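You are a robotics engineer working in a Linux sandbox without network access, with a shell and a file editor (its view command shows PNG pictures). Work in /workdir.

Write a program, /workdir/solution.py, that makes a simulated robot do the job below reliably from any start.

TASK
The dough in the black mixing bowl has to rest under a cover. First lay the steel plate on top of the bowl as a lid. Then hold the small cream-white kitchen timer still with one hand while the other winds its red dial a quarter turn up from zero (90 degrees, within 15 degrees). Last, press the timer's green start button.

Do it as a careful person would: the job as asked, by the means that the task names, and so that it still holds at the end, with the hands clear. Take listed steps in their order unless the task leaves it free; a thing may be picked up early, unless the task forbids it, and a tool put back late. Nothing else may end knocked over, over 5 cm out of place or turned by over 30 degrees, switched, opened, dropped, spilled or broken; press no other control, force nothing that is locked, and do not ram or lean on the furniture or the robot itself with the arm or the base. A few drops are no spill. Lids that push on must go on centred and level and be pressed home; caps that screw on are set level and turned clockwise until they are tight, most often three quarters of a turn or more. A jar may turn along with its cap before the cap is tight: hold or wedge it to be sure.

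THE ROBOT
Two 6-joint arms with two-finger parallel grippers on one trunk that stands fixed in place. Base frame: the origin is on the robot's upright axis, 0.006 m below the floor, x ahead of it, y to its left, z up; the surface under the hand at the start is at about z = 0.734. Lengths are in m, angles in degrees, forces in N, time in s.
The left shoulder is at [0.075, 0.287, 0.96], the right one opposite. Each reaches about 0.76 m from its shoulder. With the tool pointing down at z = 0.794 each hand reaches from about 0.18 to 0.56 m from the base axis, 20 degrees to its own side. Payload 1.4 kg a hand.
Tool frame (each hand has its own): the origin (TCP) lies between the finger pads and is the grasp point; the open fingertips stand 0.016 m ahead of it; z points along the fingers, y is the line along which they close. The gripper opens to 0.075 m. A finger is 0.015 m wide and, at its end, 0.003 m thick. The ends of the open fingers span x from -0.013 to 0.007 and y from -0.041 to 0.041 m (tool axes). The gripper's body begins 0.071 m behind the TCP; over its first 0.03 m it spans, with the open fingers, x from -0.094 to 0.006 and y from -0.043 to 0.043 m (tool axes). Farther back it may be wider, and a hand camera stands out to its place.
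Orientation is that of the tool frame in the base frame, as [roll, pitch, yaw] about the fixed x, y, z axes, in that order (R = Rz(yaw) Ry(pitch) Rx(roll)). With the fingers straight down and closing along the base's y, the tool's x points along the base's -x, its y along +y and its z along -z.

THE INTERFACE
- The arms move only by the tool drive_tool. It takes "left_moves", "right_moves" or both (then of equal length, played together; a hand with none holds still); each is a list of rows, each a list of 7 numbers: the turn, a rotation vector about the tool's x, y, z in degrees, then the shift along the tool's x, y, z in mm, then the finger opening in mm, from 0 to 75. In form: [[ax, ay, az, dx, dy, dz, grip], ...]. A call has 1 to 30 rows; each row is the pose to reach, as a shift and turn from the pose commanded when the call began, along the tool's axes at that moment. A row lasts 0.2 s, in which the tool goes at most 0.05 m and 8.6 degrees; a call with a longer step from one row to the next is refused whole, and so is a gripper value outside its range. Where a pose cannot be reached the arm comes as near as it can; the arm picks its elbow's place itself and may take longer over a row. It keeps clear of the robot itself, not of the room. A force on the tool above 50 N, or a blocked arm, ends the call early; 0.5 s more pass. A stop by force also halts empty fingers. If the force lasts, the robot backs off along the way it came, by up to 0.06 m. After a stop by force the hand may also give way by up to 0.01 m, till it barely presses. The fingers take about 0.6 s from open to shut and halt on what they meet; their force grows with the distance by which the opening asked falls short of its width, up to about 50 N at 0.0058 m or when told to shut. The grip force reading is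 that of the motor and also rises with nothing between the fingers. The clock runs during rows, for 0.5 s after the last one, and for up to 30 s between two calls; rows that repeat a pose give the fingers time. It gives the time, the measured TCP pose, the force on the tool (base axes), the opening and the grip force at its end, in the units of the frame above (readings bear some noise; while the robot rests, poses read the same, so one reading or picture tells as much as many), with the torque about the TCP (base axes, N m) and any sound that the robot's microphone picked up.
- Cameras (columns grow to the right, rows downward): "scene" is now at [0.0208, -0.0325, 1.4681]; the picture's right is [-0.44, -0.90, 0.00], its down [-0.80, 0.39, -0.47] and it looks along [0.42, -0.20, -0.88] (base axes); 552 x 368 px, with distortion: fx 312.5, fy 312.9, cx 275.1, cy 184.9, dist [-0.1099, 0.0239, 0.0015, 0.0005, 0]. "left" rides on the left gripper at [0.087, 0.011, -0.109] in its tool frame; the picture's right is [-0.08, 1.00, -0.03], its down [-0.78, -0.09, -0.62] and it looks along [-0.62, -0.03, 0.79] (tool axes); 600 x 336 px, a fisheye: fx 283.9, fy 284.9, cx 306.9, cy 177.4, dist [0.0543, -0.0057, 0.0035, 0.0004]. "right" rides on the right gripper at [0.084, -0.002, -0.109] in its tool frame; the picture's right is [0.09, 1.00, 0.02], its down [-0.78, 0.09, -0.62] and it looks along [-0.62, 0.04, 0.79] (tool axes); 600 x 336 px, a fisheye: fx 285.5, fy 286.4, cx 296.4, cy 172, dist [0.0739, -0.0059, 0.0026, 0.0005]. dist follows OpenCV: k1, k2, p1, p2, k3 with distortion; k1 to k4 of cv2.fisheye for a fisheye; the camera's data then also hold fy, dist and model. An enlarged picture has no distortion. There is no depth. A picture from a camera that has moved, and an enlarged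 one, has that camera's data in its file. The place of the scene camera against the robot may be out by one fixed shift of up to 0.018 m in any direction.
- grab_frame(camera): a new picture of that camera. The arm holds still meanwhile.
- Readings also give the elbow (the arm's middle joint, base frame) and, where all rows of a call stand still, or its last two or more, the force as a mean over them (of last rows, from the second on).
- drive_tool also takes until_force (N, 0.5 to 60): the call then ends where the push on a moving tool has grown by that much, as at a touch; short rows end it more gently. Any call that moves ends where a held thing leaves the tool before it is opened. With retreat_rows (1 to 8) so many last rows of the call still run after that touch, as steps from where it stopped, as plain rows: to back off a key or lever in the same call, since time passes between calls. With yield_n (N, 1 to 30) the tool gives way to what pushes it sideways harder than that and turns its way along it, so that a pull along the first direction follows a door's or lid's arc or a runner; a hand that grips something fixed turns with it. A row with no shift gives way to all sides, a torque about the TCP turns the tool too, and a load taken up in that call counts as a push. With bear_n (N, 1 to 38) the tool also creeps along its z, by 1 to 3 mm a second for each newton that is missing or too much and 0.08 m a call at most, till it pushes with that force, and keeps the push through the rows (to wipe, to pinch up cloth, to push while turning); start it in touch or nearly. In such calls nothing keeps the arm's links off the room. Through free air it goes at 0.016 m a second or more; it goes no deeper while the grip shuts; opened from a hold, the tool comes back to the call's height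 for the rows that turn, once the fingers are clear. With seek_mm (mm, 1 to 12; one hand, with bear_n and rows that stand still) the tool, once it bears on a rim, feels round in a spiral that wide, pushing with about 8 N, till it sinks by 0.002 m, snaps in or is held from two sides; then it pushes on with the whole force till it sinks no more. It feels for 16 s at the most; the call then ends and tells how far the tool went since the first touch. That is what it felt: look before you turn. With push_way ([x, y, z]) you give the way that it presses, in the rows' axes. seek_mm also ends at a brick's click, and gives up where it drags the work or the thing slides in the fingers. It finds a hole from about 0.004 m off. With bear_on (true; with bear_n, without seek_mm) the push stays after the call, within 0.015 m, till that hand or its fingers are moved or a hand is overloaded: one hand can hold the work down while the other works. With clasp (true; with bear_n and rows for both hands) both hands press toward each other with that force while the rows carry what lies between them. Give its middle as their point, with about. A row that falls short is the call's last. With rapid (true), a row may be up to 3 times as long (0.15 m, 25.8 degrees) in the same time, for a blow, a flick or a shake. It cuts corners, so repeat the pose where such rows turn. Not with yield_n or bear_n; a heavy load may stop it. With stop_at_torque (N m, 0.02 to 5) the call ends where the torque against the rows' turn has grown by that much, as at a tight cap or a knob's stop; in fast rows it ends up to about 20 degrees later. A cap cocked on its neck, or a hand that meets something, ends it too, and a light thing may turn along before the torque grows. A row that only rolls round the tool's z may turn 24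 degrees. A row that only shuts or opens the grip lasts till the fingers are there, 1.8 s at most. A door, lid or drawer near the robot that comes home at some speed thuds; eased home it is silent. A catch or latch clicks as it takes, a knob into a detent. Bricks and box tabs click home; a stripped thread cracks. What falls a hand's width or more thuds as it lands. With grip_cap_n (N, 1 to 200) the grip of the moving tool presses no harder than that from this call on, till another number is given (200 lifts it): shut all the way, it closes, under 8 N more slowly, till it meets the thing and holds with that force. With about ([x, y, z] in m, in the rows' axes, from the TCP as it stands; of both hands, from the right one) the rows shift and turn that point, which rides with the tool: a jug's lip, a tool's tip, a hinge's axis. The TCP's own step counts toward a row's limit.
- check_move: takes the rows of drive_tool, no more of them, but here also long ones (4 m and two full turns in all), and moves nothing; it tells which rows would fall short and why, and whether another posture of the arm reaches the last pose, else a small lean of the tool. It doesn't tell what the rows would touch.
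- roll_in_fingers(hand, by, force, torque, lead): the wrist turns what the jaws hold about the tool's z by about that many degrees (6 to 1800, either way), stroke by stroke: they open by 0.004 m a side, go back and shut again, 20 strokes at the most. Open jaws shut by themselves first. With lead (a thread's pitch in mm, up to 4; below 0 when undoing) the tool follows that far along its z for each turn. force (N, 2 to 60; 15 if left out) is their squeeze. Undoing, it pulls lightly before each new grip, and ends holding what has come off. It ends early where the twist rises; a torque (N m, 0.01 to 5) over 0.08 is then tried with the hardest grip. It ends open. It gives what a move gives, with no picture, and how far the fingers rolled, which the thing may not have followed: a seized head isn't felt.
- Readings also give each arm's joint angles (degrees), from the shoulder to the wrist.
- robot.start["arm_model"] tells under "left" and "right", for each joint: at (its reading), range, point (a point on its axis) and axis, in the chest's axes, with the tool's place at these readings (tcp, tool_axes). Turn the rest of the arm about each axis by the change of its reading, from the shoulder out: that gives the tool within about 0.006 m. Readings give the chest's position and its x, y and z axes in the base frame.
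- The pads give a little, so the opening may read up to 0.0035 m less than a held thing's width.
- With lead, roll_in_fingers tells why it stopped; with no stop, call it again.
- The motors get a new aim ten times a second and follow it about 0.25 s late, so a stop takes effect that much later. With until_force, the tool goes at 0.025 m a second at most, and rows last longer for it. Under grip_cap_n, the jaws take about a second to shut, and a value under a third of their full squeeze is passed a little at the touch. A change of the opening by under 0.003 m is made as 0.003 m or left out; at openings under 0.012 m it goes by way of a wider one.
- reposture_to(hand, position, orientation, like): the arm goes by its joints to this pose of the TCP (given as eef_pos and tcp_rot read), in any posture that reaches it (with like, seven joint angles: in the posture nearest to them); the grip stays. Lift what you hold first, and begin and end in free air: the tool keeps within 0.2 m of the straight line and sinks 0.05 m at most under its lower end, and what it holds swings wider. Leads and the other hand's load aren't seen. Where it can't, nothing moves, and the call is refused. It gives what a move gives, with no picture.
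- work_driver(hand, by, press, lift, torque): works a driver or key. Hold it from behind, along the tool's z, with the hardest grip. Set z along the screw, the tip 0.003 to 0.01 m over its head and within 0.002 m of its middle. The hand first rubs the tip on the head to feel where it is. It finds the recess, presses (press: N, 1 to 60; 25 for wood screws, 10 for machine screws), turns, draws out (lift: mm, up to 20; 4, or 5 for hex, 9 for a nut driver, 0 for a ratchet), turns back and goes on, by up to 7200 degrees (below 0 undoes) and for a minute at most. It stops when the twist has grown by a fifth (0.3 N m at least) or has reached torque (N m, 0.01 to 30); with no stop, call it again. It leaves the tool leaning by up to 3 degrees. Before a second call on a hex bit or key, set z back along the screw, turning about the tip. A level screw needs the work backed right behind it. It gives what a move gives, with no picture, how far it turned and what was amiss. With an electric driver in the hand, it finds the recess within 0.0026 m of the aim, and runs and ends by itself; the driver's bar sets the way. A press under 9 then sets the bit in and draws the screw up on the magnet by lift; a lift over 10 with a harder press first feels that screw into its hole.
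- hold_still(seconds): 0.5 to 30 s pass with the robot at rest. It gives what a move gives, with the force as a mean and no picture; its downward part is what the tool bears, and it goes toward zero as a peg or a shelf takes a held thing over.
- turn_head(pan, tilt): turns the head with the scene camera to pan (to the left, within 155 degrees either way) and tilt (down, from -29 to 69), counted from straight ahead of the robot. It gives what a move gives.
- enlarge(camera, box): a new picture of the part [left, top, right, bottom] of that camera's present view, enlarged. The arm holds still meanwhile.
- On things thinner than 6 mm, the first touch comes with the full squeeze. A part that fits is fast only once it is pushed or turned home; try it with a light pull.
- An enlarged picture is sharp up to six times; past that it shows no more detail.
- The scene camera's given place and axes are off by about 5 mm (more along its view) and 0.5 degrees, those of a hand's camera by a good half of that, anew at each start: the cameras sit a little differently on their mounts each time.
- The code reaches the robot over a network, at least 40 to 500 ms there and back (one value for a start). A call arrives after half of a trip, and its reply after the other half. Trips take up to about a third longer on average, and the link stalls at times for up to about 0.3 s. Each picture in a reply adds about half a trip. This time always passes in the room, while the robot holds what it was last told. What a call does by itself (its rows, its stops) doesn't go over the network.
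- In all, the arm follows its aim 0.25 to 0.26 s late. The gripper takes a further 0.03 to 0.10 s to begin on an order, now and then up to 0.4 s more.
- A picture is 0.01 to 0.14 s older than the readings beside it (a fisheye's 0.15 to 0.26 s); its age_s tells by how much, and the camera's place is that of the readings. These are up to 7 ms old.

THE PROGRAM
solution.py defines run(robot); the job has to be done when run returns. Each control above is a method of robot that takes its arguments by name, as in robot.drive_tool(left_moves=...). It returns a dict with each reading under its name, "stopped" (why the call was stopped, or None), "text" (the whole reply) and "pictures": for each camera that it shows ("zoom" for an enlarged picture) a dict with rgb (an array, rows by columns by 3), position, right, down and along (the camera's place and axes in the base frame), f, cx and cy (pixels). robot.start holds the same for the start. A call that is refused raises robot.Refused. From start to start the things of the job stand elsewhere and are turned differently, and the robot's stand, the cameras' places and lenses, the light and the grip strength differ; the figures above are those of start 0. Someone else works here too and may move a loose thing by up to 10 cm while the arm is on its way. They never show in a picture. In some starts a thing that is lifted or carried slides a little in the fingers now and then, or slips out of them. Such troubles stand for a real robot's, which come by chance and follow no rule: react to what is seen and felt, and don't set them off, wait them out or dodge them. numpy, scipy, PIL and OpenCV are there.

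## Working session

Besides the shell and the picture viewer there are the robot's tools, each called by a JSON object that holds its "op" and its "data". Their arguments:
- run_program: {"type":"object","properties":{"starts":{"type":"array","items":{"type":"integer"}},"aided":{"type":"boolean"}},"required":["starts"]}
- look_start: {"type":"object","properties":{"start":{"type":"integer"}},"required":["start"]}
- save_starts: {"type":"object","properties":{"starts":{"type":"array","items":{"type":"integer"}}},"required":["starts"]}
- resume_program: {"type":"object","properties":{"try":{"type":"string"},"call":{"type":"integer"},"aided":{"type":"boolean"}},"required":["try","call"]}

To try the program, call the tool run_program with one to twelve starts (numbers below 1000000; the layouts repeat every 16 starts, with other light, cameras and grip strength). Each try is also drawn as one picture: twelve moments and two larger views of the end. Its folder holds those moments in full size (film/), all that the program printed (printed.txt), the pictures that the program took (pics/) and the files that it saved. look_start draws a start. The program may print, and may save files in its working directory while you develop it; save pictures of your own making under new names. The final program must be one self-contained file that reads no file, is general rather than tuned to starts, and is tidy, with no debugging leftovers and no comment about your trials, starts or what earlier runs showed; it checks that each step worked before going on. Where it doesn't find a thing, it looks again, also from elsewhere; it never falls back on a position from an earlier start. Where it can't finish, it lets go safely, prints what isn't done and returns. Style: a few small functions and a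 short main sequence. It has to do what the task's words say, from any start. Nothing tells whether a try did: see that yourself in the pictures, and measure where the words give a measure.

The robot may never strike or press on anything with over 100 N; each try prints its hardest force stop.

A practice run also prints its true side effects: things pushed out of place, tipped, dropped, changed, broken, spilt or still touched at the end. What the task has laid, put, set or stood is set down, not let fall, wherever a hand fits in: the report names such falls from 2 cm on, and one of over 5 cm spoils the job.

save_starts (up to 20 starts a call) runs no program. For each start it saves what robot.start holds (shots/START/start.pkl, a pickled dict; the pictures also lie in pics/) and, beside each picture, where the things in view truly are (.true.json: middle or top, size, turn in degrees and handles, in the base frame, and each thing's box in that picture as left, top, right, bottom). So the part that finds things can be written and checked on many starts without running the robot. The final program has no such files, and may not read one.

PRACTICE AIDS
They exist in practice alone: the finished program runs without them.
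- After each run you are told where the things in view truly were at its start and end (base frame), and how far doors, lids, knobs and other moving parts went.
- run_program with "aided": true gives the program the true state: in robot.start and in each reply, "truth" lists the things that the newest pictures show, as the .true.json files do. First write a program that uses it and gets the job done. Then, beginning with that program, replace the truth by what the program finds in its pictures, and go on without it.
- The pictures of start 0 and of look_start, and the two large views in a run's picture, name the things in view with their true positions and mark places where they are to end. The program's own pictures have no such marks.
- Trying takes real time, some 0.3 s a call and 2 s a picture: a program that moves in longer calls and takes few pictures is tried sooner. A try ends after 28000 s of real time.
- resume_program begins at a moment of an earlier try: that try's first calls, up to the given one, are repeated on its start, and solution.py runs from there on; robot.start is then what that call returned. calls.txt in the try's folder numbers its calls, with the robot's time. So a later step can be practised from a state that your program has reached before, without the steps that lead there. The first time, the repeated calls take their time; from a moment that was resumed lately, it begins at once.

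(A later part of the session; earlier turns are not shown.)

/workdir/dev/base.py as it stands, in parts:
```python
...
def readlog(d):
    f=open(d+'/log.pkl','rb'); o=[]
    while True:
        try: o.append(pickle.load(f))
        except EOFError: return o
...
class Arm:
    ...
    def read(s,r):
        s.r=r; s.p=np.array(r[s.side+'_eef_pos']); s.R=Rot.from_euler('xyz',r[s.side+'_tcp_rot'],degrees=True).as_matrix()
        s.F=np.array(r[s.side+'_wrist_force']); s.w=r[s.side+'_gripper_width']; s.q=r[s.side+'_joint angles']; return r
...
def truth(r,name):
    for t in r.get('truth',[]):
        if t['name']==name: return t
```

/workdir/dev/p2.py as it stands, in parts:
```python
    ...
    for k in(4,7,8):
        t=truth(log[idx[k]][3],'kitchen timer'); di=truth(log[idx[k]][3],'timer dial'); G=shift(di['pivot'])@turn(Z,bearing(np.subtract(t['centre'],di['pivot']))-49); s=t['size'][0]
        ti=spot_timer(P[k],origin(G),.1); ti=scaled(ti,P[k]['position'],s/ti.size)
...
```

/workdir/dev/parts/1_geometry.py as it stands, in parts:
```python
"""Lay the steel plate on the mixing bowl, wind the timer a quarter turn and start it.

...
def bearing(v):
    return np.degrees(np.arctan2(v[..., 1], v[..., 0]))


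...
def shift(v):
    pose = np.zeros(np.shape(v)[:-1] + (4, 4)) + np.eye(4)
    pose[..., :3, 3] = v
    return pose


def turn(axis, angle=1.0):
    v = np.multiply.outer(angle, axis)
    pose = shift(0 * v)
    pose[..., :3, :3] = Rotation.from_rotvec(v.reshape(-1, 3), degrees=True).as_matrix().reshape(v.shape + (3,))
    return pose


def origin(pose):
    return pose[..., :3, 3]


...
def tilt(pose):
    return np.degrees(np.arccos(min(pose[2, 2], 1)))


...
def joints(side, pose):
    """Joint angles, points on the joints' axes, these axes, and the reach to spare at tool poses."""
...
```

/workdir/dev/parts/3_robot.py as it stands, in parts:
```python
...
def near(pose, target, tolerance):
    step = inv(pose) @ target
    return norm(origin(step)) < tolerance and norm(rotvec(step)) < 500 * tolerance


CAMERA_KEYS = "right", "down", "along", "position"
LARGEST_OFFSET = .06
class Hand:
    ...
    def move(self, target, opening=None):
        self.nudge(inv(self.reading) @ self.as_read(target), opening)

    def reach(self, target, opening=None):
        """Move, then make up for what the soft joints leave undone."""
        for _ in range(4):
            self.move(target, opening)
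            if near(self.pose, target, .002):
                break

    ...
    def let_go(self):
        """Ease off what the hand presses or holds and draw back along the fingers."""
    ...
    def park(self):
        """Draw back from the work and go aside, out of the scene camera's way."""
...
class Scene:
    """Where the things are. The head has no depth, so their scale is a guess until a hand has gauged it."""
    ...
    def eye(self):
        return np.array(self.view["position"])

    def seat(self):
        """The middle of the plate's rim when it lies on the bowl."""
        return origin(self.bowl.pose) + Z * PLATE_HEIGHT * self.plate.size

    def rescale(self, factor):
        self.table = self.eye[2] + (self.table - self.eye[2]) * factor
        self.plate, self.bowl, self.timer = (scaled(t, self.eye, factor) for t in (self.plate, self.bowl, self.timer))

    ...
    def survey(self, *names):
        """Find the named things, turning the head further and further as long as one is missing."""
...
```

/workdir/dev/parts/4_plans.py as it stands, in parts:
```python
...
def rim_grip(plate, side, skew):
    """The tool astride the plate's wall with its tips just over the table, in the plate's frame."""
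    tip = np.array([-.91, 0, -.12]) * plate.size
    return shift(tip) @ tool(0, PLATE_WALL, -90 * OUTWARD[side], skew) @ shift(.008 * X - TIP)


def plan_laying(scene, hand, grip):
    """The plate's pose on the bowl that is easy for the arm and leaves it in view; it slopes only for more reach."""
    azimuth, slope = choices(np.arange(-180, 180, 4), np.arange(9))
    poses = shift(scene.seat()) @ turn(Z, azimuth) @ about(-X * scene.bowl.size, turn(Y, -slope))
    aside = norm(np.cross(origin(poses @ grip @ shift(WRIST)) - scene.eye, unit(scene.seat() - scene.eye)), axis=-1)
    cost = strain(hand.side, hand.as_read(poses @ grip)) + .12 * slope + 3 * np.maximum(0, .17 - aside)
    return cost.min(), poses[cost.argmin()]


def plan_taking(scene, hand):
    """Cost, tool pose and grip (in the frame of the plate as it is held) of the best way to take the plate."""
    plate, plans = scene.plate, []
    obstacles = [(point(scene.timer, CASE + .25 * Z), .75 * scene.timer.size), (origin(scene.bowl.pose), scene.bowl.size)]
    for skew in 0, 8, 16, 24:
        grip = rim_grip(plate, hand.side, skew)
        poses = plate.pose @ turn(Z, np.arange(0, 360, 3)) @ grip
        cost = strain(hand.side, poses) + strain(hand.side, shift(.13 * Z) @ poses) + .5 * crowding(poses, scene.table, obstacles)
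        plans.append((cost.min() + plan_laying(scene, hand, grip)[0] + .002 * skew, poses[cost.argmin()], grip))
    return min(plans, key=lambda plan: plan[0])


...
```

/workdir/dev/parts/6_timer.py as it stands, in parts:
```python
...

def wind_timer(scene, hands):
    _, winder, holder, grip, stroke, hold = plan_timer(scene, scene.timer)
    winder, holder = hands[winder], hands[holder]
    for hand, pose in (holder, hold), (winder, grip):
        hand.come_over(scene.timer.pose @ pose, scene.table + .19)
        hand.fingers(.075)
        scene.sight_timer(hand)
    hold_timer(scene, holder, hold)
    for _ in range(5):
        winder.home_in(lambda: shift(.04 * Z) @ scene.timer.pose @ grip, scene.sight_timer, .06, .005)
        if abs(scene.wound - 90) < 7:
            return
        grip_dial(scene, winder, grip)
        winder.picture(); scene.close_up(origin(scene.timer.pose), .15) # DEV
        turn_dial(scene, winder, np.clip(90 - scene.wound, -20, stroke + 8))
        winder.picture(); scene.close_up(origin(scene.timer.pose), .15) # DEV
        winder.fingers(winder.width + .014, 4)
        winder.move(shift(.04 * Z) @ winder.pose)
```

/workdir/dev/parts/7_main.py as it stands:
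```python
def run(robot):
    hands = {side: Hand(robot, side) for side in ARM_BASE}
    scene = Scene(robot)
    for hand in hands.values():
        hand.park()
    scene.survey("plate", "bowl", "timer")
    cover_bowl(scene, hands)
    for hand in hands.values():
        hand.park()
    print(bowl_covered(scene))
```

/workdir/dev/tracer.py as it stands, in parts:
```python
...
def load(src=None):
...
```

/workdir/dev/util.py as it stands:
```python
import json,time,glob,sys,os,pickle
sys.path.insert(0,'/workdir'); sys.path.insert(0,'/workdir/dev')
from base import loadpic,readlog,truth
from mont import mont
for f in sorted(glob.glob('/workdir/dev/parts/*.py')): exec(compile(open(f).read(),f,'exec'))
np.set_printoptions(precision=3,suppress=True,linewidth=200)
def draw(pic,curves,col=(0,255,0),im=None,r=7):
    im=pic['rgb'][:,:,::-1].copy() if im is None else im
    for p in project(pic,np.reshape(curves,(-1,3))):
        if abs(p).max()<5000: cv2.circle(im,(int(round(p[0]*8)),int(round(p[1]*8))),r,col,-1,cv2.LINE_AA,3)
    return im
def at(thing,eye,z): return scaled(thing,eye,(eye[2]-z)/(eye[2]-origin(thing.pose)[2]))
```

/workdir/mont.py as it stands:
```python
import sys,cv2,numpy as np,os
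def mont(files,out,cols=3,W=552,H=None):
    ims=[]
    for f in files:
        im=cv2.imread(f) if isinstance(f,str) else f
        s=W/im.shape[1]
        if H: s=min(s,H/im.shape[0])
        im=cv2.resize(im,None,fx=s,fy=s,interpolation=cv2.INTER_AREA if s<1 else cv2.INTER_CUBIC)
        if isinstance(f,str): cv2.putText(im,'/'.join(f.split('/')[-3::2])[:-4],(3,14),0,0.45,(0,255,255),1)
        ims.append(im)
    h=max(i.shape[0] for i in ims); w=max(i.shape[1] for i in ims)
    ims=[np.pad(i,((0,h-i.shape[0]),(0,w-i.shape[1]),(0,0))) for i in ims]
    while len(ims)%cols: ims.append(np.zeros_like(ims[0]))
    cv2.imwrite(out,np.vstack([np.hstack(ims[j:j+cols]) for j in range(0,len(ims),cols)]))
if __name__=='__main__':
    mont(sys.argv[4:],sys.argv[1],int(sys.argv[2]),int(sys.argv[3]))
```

```bash
cd /workdir/dev && cat > p4.py <<'E'
from util import *
log=readlog('../runs/009_start14')
def reading(r,side):
    a=r[side+'_tcp_rot']; return shift(r[side+'_eef_pos'])@turn(Z,a[2])@turn(Y,a[1])@turn(X,a[0])
for n in(28,30,33,42,53,57):
    r=log[n][3]; T=reading(r,'left'); q,p,a,sp=joints('left',T)
    print(n,r['left_joint angles'],q.round(1),'spare %.3f'%sp,'lean %.1f az %.1f'%(180-tilt(T),bearing(T[:3,2])),'y elev %.1f az %.1f'%(np.degrees(np.arcsin(T[2,1])),bearing(-T[:3,1])),origin(T),p[3])
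for n in (34,43,58): print(truth(log[n][3],'steel plate'))
sc,hs=pickle.load(open(glob.glob('../runs/009_start14/state*')[0],'rb'))
s=Scene(None); vars(s).update({k:(Thing(*v) if k in('plate','bowl','timer') else v) for k,v in sc.items()})
s.rescale((s.eye[2]-.808)/(s.eye[2]-s.table)); print(s.seat(),s.bowl.size,s.eye)
for skew in(0,24,32,38):
    g=rim_grip(s.plate,'left',skew); P=shift(s.seat())@turn(Z,np.arange(-40,60,2))@g
    sp=joints('left',P)[3]; print(skew,sp.max(),np.arange(-40,60,2)[sp.argmax()],joints('left',P)[0][sp.argmax()])
E
python p4.py
```

```text
28 [37.0, 45.8, 0.0, 90.1, 22.8, 57.5, 78.0] [-37.   45.8  90.   22.9 -32.5 -78. ] spare 0.110 lean 38.2 az -97.4 y elev -27.3 az -48.4 [ 0.371 -0.092  0.829] [0.398 0.045 1.01 ]
30 [37.9, 46.3, 0.0, 90.2, 21.0, 58.3, 78.4] [-37.9  46.3  90.3  20.8 -31.7 -78.5] spare 0.111 lean 38.3 az -96.0 y elev -28.3 az -49.0 [ 0.37  -0.098  0.825] [0.394 0.04  1.006]
33 [38.0, 40.9, 0.0, 86.5, 30.1, 58.8, 78.6] [-38.1  41.   86.4  30.2 -31.2 -78.6] spare 0.100 lean 37.8 az -95.9 y elev -28.0 az -49.1 [ 0.37  -0.099  0.876] [0.394 0.038 1.058]
42 [16.5, 68.5, 0.0, 16.7, 58.5, 76.9, 105.5] [ -16.5   68.9   16.    58.9  -13.1 -105.4] spare 0.000 lean 38.3 az -38.0 y elev -31.4 az 1.2 [0.659 0.04  0.961] [0.544 0.157 1.137]
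53 [14.2, 65.1, 0.0, 34.8, 39.9, 76.6, 105.6] [ -14.2   65.1   34.8   40.   -13.4 -105.6] spare 0.009 lean 41.9 az -34.4 y elev -35.0 az 4.4 [0.686 0.059 0.923] [0.555 0.174 1.088]
57 [14.2, 66.3, 0.0, 33.4, 38.6, 76.6, 105.7] [ -14.2   66.4   33.2   38.8  -13.4 -105.7] spare 0.007 lean 43.4 az -33.9 y elev -36.4 az 4.9 [0.692 0.058 0.923] [0.558 0.174 1.084]
{'name': 'steel plate', 'centre': [0.438, -0.185, 0.872], 'size': [0.231, 0.227, 0.025], 'yaw': 111.0, 'tilt': 2, 'foot_top_z': [0.855, 0.888]}
{'name': 'steel plate', 'centre': [0.767, 0.039, 0.969], 'size': [0.231, 0.227, 0.025], 'yaw': 163.0, 'tilt': 5, 'foot_top_z': [0.942, 0.996]}
{'name': 'steel plate', 'centre': [0.794, 0.061, 0.937], 'size': [0.231, 0.227, 0.025], 'yaw': 165.0, 'tilt': 10, 'foot_top_z': [0.9, 0.973]}
[0.793 0.059 0.933] 0.09592100421499165 [0.046 0.002 1.487]
0 -0.029444663358381917 -8 [-17.702  70.608  13.75   65.998   4.833 -98.422]
24 -0.000546911853145926 14 [ -18.406   73.362   13.75    55.546   -5.659 -117.8  ]
32 0.013020240762436797 20 [ -18.54    62.485   39.546   35.945   -8.644 -123.079]
38 0.023203431698565424 24 [ -18.585   59.846   48.244   25.908  -10.759 -126.62 ]
```

```bash
cd /workdir/dev && python - <<'E'
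s=open('parts/4_plans.py').read()
s=s.replace("for skew in 0, 8, 16, 24:","for skew in range(0, 37, 6):").replace(".12 * slope",".17 * slope")
open('parts/4_plans.py','w').write(s)
s=open('parts/3_robot.py').read()
s=s.replace('''        for _ in range(4):
            self.move(target, opening)
            if near(self.pose, target, .002):''','''        for _ in range(3):
            self.move(target, opening)
            if near(self.pose, target, .003):''')
open('parts/3_robot.py','w').write(s)
open('parts/7_main.py','a').write('''    wind_timer(scene, hands)
    for hand in hands.values():
        hand.let_go()
    for hand in hands.values():
        hand.park()
    scene.survey("timer")
''')
E
cat > p1.py <<'E'
from util import *
def layout(n):
    T={}
    for cam in('scene','left','right'):
        for t in json.load(open(f'/workdir/shots/{n}/pics/000_{cam}.true.json'))['things']: T[t['name']]=t
    s=Scene(None); p,b,t,d=[T[k] for k in('steel plate','mixing bowl','kitchen timer','timer dial')]
    s.table=p['foot_top_z'][0]; s.view={'position':[.04,0,1.48]}; s.relief=1
    s.plate=Thing(shift([*p['centre'][:2],p['foot_top_z'][1]]),p['size'][0]/2)
    s.bowl=Thing(shift([*b['centre'][:2],b['foot_top_z'][1]]),b['size'][0]/2)
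    s.timer=Thing(shift(d['pivot'])@turn(Z,bearing(np.subtract(t['centre'],d['pivot']))-49),t['size'][0])
    return s
def hand(side):
    h=object.__new__(Hand); h.side=side; h.twist=np.eye(4); h.offset=np.zeros(3); return h
if __name__=='__main__':
  for n in range(16):
    s=layout(n); h=min(map(hand,ARM_BASE),key=lambda h:plan_taking(s,h)[0]); c,T,g=plan_taking(s,h); l,P=plan_laying(s,h,g); J=joints(h.side,P@g)
    print(n,h.side,'%.2f lay %.2f skew %.0f az %.0f slope %.0f'%(c,l,np.degrees(np.arcsin(g[1,2])),bearing(P[:3,0]),tilt(P)),J[0].round(),'%.3f'%J[3])
E
python p1.py
```

```text
0 right 0.14 lay 0.10 skew 0 az 36 slope 0 [ 9. 52. 65. 35. 13. 66.] 0.051
1 right 0.23 lay 0.19 skew 0 az 32 slope 0 [17. 54. 64. 33.  8. 77.] 0.049
2 left 0.12 lay 0.03 skew 0 az -40 slope 0 [ -9.  42.  74.  38. -15. -63.] 0.069
3 left 0.75 lay 0.53 skew -30 az -4 slope 0 [-13.  56.  47.  43. -25. -98.] 0.022
4 left 0.16 lay 0.08 skew 0 az -36 slope 0 [ -5.  55.  68.  31. -15. -63.] 0.057
5 right 0.11 lay 0.06 skew 0 az 40 slope 0 [ 8. 51. 68. 35. 15. 61.] 0.056
6 left 0.19 lay 0.10 skew 0 az -32 slope 0 [ -7.  44.  67.  42. -12. -68.] 0.054
7 right 0.26 lay 0.23 skew 0 az 32 slope 0 [18. 58. 61. 32.  7. 77.] 0.043
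8 left 0.26 lay 0.23 skew 0 az -28 slope 0 [-17.  49.  61.  40.  -6. -80.] 0.044
9 left 0.27 lay 0.15 skew 0 az 24 slope 0 [ 51.  43.  68.  41. -13. -66.] 0.057
10 left 0.28 lay 0.25 skew 0 az 16 slope 0 [ 34.  48.  60.  43.  -9. -75.] 0.042
11 left 0.33 lay 0.30 skew 0 az -28 slope 0 [-19.  58.  57.  35.  -5. -82.] 0.037
12 right 0.25 lay 0.21 skew 0 az 28 slope 0 [15. 52. 63. 36.  7. 78.] 0.047
13 left 0.12 lay 0.10 skew 0 az -40 slope 0 [-14.  53.  68.  32. -13. -67.] 0.057
14 left 1.40 lay 1.11 skew -36 az 8 slope 0 [ -13.   64.   38.   38.  -24. -109.] 0.011
15 right 0.15 lay 0.12 skew 0 az 36 slope 0 [10. 57. 65. 30. 13. 67.] 0.052
```

{"op": "run_program", "data": {"starts": [5,14], "aided": true}}

```text
start 5: the program ran to its end; ended at 22 s after 16 calls; force stops 0; side effects: none; picture: runs/010_start5/film.png
truly, at the start (base frame, m): steel plate middle [0.395, -0.244, 0.743], turned 100.0 degrees; mixing bowl middle [0.676, -0.08, 0.781], turned -94.0 degrees; kitchen timer middle [0.358, 0.037, 0.742], turned -164.0 degrees; timer dial middle [0.368, 0.058, 0.761], turned to 0.0 degrees (shut 0.0, open 180.0); timer start button middle [0.329, 0.048, 0.756], slid to -0.0 (shut 0.0, open 0.002); bamboo mat strip middle [0.51, -0.39, 0.735], turned to -0.1 degrees (shut -10.0, open 270.0); bamboo mat strip middle [0.51, -0.39, 0.733], turned to 0.0 degrees (shut -100.0, open 100.0); bamboo mat strip middle [0.55, -0.401, 0.735], turned to 0.1 degrees (shut -100.0, open 100.0); small wooden spoon middle [0.588, -0.354, 0.742], turned -58.0 degrees; bamboo mat strip middle [0.591, -0.412, 0.735], turned to 0.0 degrees (shut -100.0, open 100.0); onion dough middle [0.675, -0.072, 0.765]; bamboo mat strip middle [0.633, -0.424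, 0.735], turned to 0.0 degrees (shut -100.0, open 100.0); bamboo mat strip middle [0.681, 0.005, 0.733], turned to 0.0 degrees (shut -100.0, open 100.0); bamboo mat strip middle [0.684, 0.006, 0.735], turned to -0.2 degrees (shut -10.0, open 270.0); bamboo mat strip middle [0.672, -0.435, 0.735], turned to -0.0 degrees (shut -100.0, open 100.0); bamboo mat middle [0.719, -0.073, 0.733], turned -94.0 degrees
truly, at the end (base frame, m): steel plate middle [0.403, -0.184, 0.743], turned 100.0 degrees; mixing bowl middle [0.676, -0.08, 0.781], turned -94.0 degrees; kitchen timer middle [0.358, 0.037, 0.742], turned -164.0 degrees; timer dial middle [0.368, 0.058, 0.761], turned to 0.0 degrees (shut 0.0, open 180.0); timer start button middle [0.329, 0.048, 0.756], slid to -0.0 (shut 0.0, open 0.002); bamboo mat strip middle [0.51, -0.39, 0.735], turned to -0.1 degrees (shut -10.0, open 270.0); bamboo mat strip middle [0.51, -0.39, 0.733], turned to 0.0 degrees (shut -100.0, open 100.0); bamboo mat strip middle [0.55, -0.401, 0.735], turned to 0.1 degrees (shut -100.0, open 100.0); small wooden spoon middle [0.588, -0.354, 0.742], turned -58.0 degrees; bamboo mat strip middle [0.591, -0.412, 0.735], turned to 0.0 degrees (shut -100.0, open 100.0); bamboo mat strip middle [0.633, -0.424, 0.735], turned to 0.0 degrees (shut -100.0, open 100.0); bamboo mat strip middle [0.672, -0.435, 0.735], turned to -0.0 degrees (shut -100.0, open 100.0); oil bottle middle [0.752, -0.457, 0.815], turned -98.0 degrees; onion dough middle [0.675, -0.072, 0.765]
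truly, parts that move: timer dial turns from 0 (shut) to 180 (open) degrees: 0 at the start, 0 to 0 on the way, 0 at the end; timer start button slides from 0 (shut) to 2 (open) mm: -0 at the start, -0 to -0 on the way, -0 at the end; bamboo mat strip turns from -10 (shut) to 270 (open) degrees: -0.1 at the start, -0.1 to -0.1 on the way, -0.1 at the end; bamboo mat strip turns from -100 (shut) to 100 (open) degrees: 0 at the start, 0 to 0 on the way, 0 at the end; bamboo mat strip turns from -100 (shut) to 100 (open) degrees: 0.1 at the start, 0.1 to 0.1 on the way, 0.1 at the end; bamboo mat strip turns from -100 (shut) to 100 (open) degrees: 0 at the start, 0 to 0 on the way, 0 at the end; bamboo mat strip turns from -100 (shut) to 100 (open) degrees: 0 at the start, 0 to 0 on the way, 0 at the end; bamboo mat strip turns from -100 (shut) to 100 (open) degrees: 0 at the start, 0 to 0 on the way, 0 at the end
CRASH Miss('the plate has been moved')

start 14: the program ran to its end; ended at 260 s after 192 calls; force stops 0; side effects: none; picture: runs/010_start14/film.png
truly, at the start (base frame, m): steel plate middle [0.428, -0.187, 0.818], turned 106.0 degrees; mixing bowl middle [0.789, 0.064, 0.859], turned -94.0 degrees; kitchen timer middle [0.488, 0.122, 0.817], turned 48.0 degrees; timer dial middle [0.491, 0.098, 0.836], turned to 0.0 degrees (shut 0.0, open 180.0); timer start button middle [0.52, 0.128, 0.831], slid to -0.0 (shut 0.0, open 0.002); bamboo mat strip middle [0.584, -0.291, 0.81], turned to -0.1 degrees (shut -10.0, open 270.0); bamboo mat strip middle [0.584, -0.291, 0.807], turned to -0.0 degrees (shut -100.0, open 100.0); bamboo mat strip middle [0.626, -0.285, 0.81], turned to 0.2 degrees (shut -100.0, open 100.0)
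truly, at the end (base frame, m): steel plate middle [0.801, 0.065, 0.919], turned 174.0 degrees; mixing bowl middle [0.789, 0.064, 0.859], turned -93.0 degrees; kitchen timer middle [0.484, 0.125, 0.817], turned 48.0 degrees; timer dial middle [0.487, 0.101, 0.836], turned to 90.0 degrees (shut 0.0, open 180.0); timer start button middle [0.516, 0.131, 0.831], slid to -0.0 (shut 0.0, open 0.002)
truly, parts that move: timer dial turns from 0 (shut) to 180 (open) degrees: 0 at the start, 0 to 90.1 on the way, 90 at the end; timer start button slides from 0 (shut) to 2 (open) mm: -0 at the start, -0 to -0 on the way, -0 at the end; bamboo mat strip turns from -10 (shut) to 270 (open) degrees: -0.1 at the start, -0.1 to -0.1 on the way, -0.1 at the end; bamboo mat strip turns from -100 (shut) to 100 (open) degrees: -0 at the start, -0 to -0 on the way, -0 at the end; bamboo mat strip turns from -100 (shut) to 100 (open) degrees: 0.2 at the start, 0.2 to 0.2 on the way, 0.2 at the end; bamboo mat strip turns from -100 (shut) to 100 (open) degrees: -0 at the start, -0 to -0 on the way, -0 at the end; bamboo mat strip turns from -100 (shut) to 100 (open) degrees: -0 at the start, -0 to -0 on the way, -0 at the end; bamboo mat strip turns from -100 (shut) to 100 (open) degrees: 0 at the start, 0 to 0 on the way, 0 at the end
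True
```

```bash
cd /workdir && awk '$1>=28' runs/010_start14/trace.txt | grep -v " reach " | cut -c1-150
```

```text
29 fit 22 q 0.74 k 1.00 d [12.9  4.2 -1.9] [-1.3 -0.4  0. ] tilt 1.6
29 plate-seat [-346.9 -245.4  -46.7] tilt 1.6
32 lay 2.40 az 12 slope 5
36 fit 14 q 0.69 k 1.00 d [-14.4  -2.7  -1.1] [ 0.6  1.7 -0. ] tilt 3.1
36 plate-seat [-33.1  -5.4  43. ] tilt 3.1
36 learn left [-25.6 -11.6  15.4] [ 0.2 -2.9 -0. ]
37 wall [25.8 37.9 45.7 57.6]
37 lay 2.85 az 12 slope 8
40    touch l [683.4  31.9 951.6] F [-0.7 -0.2 -1. ] w 5.6  
41    touch l [689.   33.7 947.2] F [14.3 -4.  -2.2] w 5.6  
42    touch l [682.5  34.8 947.7] F [-13.3   2.3  -2.7] w 5.6  
43    touch l [682.1  34.7 947.8] F [-4.6  0.9 -2.1] w 5.6  
44    touch l [683.7  33.3 949.3] F [-8.8  2.9 -1.1] w 5.6  
45    touch l [684.8  32.4 948.5] F [ 2.3  0.6 -0.6] w 5.6  
45 touched [ 3.   0.3 11.3]
46 fit 16 q 0.68 k 1.00 d [-11.4  -1.7   4.4] [-1.1 -0.1  0. ] tilt 8.8
46 plate-seat [13.   0.4 14.6] tilt 8.8
46 learn left [-14.7 -10.2   1.7] [-0.9 -3.   0. ]
47    seat_plate l [687.9  32.5 943. ] F [-3.1  2.2 -1.9] w 5.6 {'left hand out of reach, approached as far as the arm can': 'row 2 (row 2: the arm is
47 lay 2.46 az 12 slope 5
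51    touch l [680.6  27.6 956.4] F [-3.3  0.4 -1.1] w 5.6  
52    touch l [683.4  32.  957.8] F [-4.7  0.5 -0.9] w 5.6  
53    touch l [683.1  36.1 946.4] F [ 5.8 -2.4 -3.6] w 5.6  
54    touch l [683.4  34.2 946.8] F [ 2.4 -0.5 -1.6] w 5.6  
55    touch l [684.9  30.7 943.4] F [12.3 -3.6 -1.6] w 5.6  
56    touch l [680.8  32.5 944.1] F [-5.   1.3 -2. ] w 5.6  
57    touch l [680.8  31.8 943.4] F [-2.6  1.2 -2.6] w 5.6  
58    touch l [684.2  31.4 943.2] F [-10.6   3.6  -2.8] w 5.6  
59    touch l [686.1  30.4 941.4] F [ 5.6 -0.7  0.7] w 5.6  
60    touch l [683.1  32.1 942.8] F [-5.1  2.3 -2.1] w 5.6  
60 touched [ 1.  -0.   4.6]
61 fit 14 q 0.70 k 1.00 d [ 0.1 -4.1  3.4] [ 1.1 -0.5  0. ] tilt 6.1
61 plate-seat [10.  -3.1 10.2] tilt 6.1
61 learn left [ -5.8 -15.3  -1.7] [ 0.2 -3.4 -0. ]
62    seat_plate l [684.   30.2 946.3] F [-6.3  2.6 -0.4] w 5.6 {'left hand out of reach, approached as far as the arm can': 'row 2 (row 2: the arm is
62 lay 2.01 az 12 slope 2
66    touch l [683.1  33.2 957.4] F [ 3.  -1.3 -3.8] w 5.6  
67    touch l [682.8  35.1 955.7] F [ 1.6 -0.4 -2.9] w 5.6  
68    touch l [683.2  34.2 942.7] F [ 6.4 -1.1 -3.4] w 5.6  
69    touch l [681.5  31.2 940.7] F [ 9.9 -1.8 -2.3] w 5.6  
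70    touch l [681.7  30.7 939. ] F [10.  -1.5 -1.6] w 5.6  
71    touch l [682.5  32.1 938.4] F [ 9.4 -1.6 -2.4] w 5.6  
72    touch l [682.5  31.2 939.3] F [-6.6  1.3 -4.5] w 5.6  
73    touch l [682.7  32.1 944.9] F [ 1.7  0.4 -2.9] w 5.6  
74    touch l [683.   32.3 945.2] F [ 8.7 -1.5 -1.3] w 5.6  
74 touched [0.6 0.  5.8]
75 fit 14 q 0.71 k 1.00 d [ 6.2 -1.1 -4.4] [1.4 0.4 0. ] tilt 2.7
75 plate-seat [ 8.3 -0.8  4.5] tilt 2.7
75 learn left [  2.6 -18.7  -3.7] [ 1.6 -3.  -0.1]
76    fingers l [700.1  28.5 962.7] F [-6.5  2.3 -0.2] w 20.4  
77    let_go l [668.1  55.6 995.5] F [13.5 -2.8  2.1] w 20.4  
78    swing l [  61.2  522.3 1019.2] F [ 1.2  2.  -0.8] w 20.4  
80 fit 26 q 0.72 k 1.00 d [ 8.3  2.2 -8.1] [ 0.  -0.4 -0. ] tilt 0.4
81 fit 15 q 0.66 k 0.97 d [ 18.3   4.4 -25.4] [ 0.   0.  -0.3] tilt 0.0
81 dial 6
81 survey plate [810.1  60.7 930.6] 115.3 bowl [795.5  60.2 908.3] 95.1 timer [497.5  95.1 829.6] 90.3 wound 6 tilt 0.4
82 wall [29.8 38.1 44.9 57.1]
82 plan 0.56 right 45 az 68 lean 40 az -57 lean 35 [ -3.7  34.4 100.5  22.5 -27.5 -42. ]
83    swing l [ 406.   186.8 1001.1] F [-0.9  0.7  0.4] w 20.4  
84    fingers l [ 405.6  186.4 1000.9] F [-0.1  0.1 -0.3] w 75.0  
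85 fit 15 q 0.54 k 1.00 d [-12.8  -0.3  -5.9] [-2.4  4.4  2.7] tilt 5.0
85 fit 15 q 0.54 k 1.00 d [ 3.  -0.5 -0.2] [-2.6  3.8 -1.6] tilt 4.6
85 dial 2
85 learn left [-2.4 -8.2  6.1] [ 2.4 -4.4 -2.7]
86    swing r [ 450.9  -17.9 1000.5] F [-4.3 -2.4 -1.8] w 75.0  
87    fingers r [ 450.5  -17.3 1000.6] F [-4.4 -1.8 -0.6] w 75.0  
88 fit 15 q 0.45 k 1.00 d [-4.5  3.7 13.8] [ 3.3 -2.5  3.2] tilt 4.2
88 fit 15 q 0.47 k 1.00 d [ 11.8  42.4 -27.3] [ 1.2 -3.4 -5. ] tilt 3.6
88 dial 8
88 learn right [  8.3 -11.9   3.4] [-1.   3.4 -3.3]
91 fit 15 q 0.53 k 1.00 d [0.6 1.2 0.3] [0. 0. 0.] tilt 0.0
91 fit 15 q 0.53 k 1.00 d [-3.2  1.   3.5] [-0.1  0.1 -0.5] tilt 0.1
91 dial 0
91 learn left [-3.1 -9.3  5.8] [ 2.4 -4.4 -2.7]
92    fingers l [481.2 179.7 887.4] F [-1.4 -0.5  0.2] w 0.0  
95    touch l [486.1 169.3 853.1] F [-3.7 -0.1  1.4] w 0.0  
96    touch l [488.5 168.5 849.6] F [-2.   0.2  2.5] w 0.0  
97    touch l [487.4 168.9 846.2] F [0.6 1.  1.7] w 0.0  
98    touch l [485.9 169.5 843.2] F [-1.   0.3  1.8] w 0.0  
99    touch l [488.6 168.7 843. ] F [0.6 1.  0.9] w 0.0  
100    touch l [488.5 167.9 842.6] F [-1.4  0.2  4.2] w 0.0  
101    touch l [488.7 168.1 842.5] F [-2.7 -0.4  3.4] w 0.0  
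101 touched [ 1.6 -1.1 -0.2]
102    press l [488.8 168.8 840.7] F [-0.6  0.9 10.4] w 0.0  
106 fit 15 q 0.48 k 1.00 d [-2.8 -7.9  8.6] [ 0.8 -1.7 -2.5] tilt 1.9
106 fit 15 q 0.45 k 1.00 d [ 8.7 20.1 -6.1] [-0.3 -1.4 -1.5] tilt 1.4
106 dial 10
106 learn right [19.8 -2.3 -3.5] [-1.9  5.1 -0.8]
109 fit 15 q 0.50 k 1.00 d [ 0.1  1.4 -1.1] [-0.9  0.5  1.7] tilt 1.0
109 fit 15 q 0.50 k 1.00 d [ 5.6 23.3 -8.6] [-0.9  0.5 -2.7] tilt 1.0
109 dial 12
109 learn right [15.8 -5.7 -3.8] [-1.   4.7 -2.4]
113    touch r [494.9  88.5 857.7] F [-2.  -1.2  1.6] w 47.0  
114    touch r [494.2  85.1 853. ] F [-8.5 -4.3  0.5] w 47.0  
115    touch r [493.2  86.4 852.9] F [-0.7 -1.4  1.6] w 47.0  
116    touch r [494.3  86.5 851.6] F [-0.4 -0.2  1.2] w 47.0  
117    touch r [493.9  85.5 846.6] F [-8.3 -5.6  0.4] w 47.0  
118    touch r [494.3  86.7 845.7] F [-4.9 -4.1  1.2] w 47.0  
119    touch r [494.9  88.1 844.8] F [3.4 2.2 3.3] w 47.0  
120    touch r [495.   87.6 844.5] F [-0.8 -1.1  3.4] w 47.0  
120 touched [1.2 1.3 2. ]
121    grip_dial r [494.5  86.1 845.2] F [ 0.1 -0.1  0.9] w 47.0  
122    fingers r [493.3  84.9 845.6] F [-2.1 -2.1 -0.1] w 31.1  
123    fingers r [493.3  84.9 845.6] F [-1.7 -2.3  0.8] w 31.1  
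126    turn_dial r [483.   88.6 841.7] F [-2.8 -4.5 -0.4] w 31.1 {'heard': 'click, click'} 
129    fingers r [483.   88.7 842.2] F [ 0.  -0.1 -1. ] w 45.1  
130    wind_timer r [481.2  87.2 863.9] F [ 0.1  0.  -2.9] w 45.1  
133 fit 15 q 0.50 k 1.00 d [ 1.2 -1.7 -1.1] [ 0.   0.1 -0.9] tilt 0.1
133 fit 15 q 0.49 k 1.00 d [ 8.4 22.3 -8.6] [-0.7  0.2 -1.6] tilt 0.7
133 dial 56
133 learn right [15.3 -4.4 -2.8] [-1.1  4.5 -1.5]
136    touch r [492.3  86.7 853.6] F [3.8 3.4 1.2] w 46.8  
137    touch r [493.2  84.7 849.2] F [-0.5  0.2  2.2] w 46.8  
138    touch r [493.5  84.7 845.7] F [-0.2  1.2  2.1] w 46.8  
139    touch r [495.6  86.6 845.2] F [-3.4 -2.3  3.5] w 46.8  
140    touch r [494.4  87.7 844.9] F [ 0.5 -2.3  4. ] w 46.8  
141    touch r [494.8  87.1 844.8] F [-7.5 -6.3  2.6] w 46.8  
142    touch r [494.6  87.6 844.9] F [1.1 0.4 4.5] w 46.8  
142 touched [0.8 1.3 2.4]
143    grip_dial r [494.8  87.6 845.5] F [-1.3 -2.4  1.7] w 46.8  
144    fingers r [494.7  87.2 845.4] F [-3.  -2.6  1.3] w 31.6  
145    fingers r [494.7  87.2 845.4] F [-2.  -2.9  1.1] w 31.6  
148    turn_dial r [488.6  88.9 843. ] F [0.7 1.3 1.4] w 31.6 {'heard': 'click'} 
151    fingers r [490.1  87.1 843.2] F [-1.6  0.3  1.5] w 45.6  
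152    wind_timer r [484.9  85.  861.5] F [-5.  -5.4 -2.1] w 45.6  
155 fit 15 q 0.50 k 1.00 d [ 0.8  1.2 -0.4] [-0.1  0.2 -1.6] tilt 0.2
155 fit 15 q 0.50 k 1.00 d [ 7.9 23.4 -9. ] [-0.6  0.6 -1.4] tilt 0.8
155 dial 80
155 learn right [16.  -6.8 -2.6] [-1.   4.3  0.1]
159    touch r [493.8  86.6 856.7] F [-3.7 -3.1  0.7] w 47.6  
160    touch r [494.1  86.5 853.7] F [-2.4 -2.2  1. ] w 47.6  
161    touch r [496.5  88.4 852.7] F [3.4 2.9 2.1] w 47.6  
162    touch r [493.2  86.8 846.7] F [-4.4 -2.7  0.8] w 47.6  
163    touch r [493.8  86.1 846.6] F [ 1.5 -0.3  1.5] w 47.6  
164    touch r [493.9  85.9 845.6] F [0.1 0.1 2.8] w 47.6  
165    touch r [494.   85.9 845.3] F [-0.7 -0.7  3. ] w 47.6  
166    touch r [493.9  87.5 845.6] F [5.2 3.1 4.7] w 47.6  
166 touched [0.1 1.2 3.2]
167    grip_dial r [493.8  87.5 846. ] F [-3.3 -1.6  2.7] w 47.6  
168    fingers r [494.1  87.3 845.8] F [-3.1 -3.2  0.9] w 31.4  
169    fingers r [494.1  87.3 845.8] F [-3.6 -3.1  0.7] w 31.4  
172    turn_dial r [493.1  88.1 845.3] F [1.  0.4 3.3] w 31.4 {'heard': 'click'} 
175    fingers r [494.7  87.3 845.4] F [3.1 0.9 1.6] w 45.4  
176    wind_timer r [489.4  83.  863.6] F [ 0.9 -0.3 -2.6] w 45.4  
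180 fit 15 q 0.50 k 1.00 d [2.5 0.7 0.2] [-0.1 -0.1  0.7] tilt 0.2
180 fit 15 q 0.50 k 1.00 d [ 4.  19.6 -7.6] [-0.2 -0.  -3.4] tilt 0.2
180 dial 88
180 learn right [12.4 -7.4 -3.1] [-0.8  4.4 -0.8]
183 fit 15 q 0.50 k 1.00 d [-0.3  0.3 -0.4] [ 0.1 -0.1 -0.1] tilt 0.1
183 fit 15 q 0.50 k 1.00 d [ 3.9 21.  -7.9] [ 0.1 -0.1 -4.4] tilt 0.1
183 dial 88
183 learn right [13.1 -7.4 -2.5] [-0.9  4.4 -0.7]
184    let_go l [492.2 169.4 842.8] F [-1.4 -0.5  3.6] w 0.0  
185    let_go l [466.5 198.5 872.9] F [ 2.  -0.8 -3.5] w 0.0  
186    let_go r [479.1  50.3 916.4] F [ 2.6  3.6 -1.8] w 59.9  
187    park l [463.5 202.9 979.6] F [ 0.5  0.1 -1. ] w 0.0  
188    swing l [  61.4  523.6 1019.1] F [ 0.7  3.1 -0.2] w 0.0  
189    park r [475.3  59.6 977.1] F [-1.3 -0.2 -3.1] w 59.9  
190    swing r [  61.  -523.7 1019.7] F [ 0.1 -2.9  2.1] w 59.9  
192 fit 15 q 0.66 k 0.97 d [ 18.2   4.5 -25.8] [ 0.   0.  -0.4] tilt 0.0
192 dial 94
192 survey plate [810.1  60.7 930.6] 115.3 bowl [795.5  60.2 908.3] 95.1 timer [493.9  98.4 829.4] 90.3 wound 94 tilt 0.4
```

```bash
cd /workdir && python mont.py pics/a.png 4 450 $(ls runs/010_start14/pics/*.png | tail -20)
```

```text
(no output)
```

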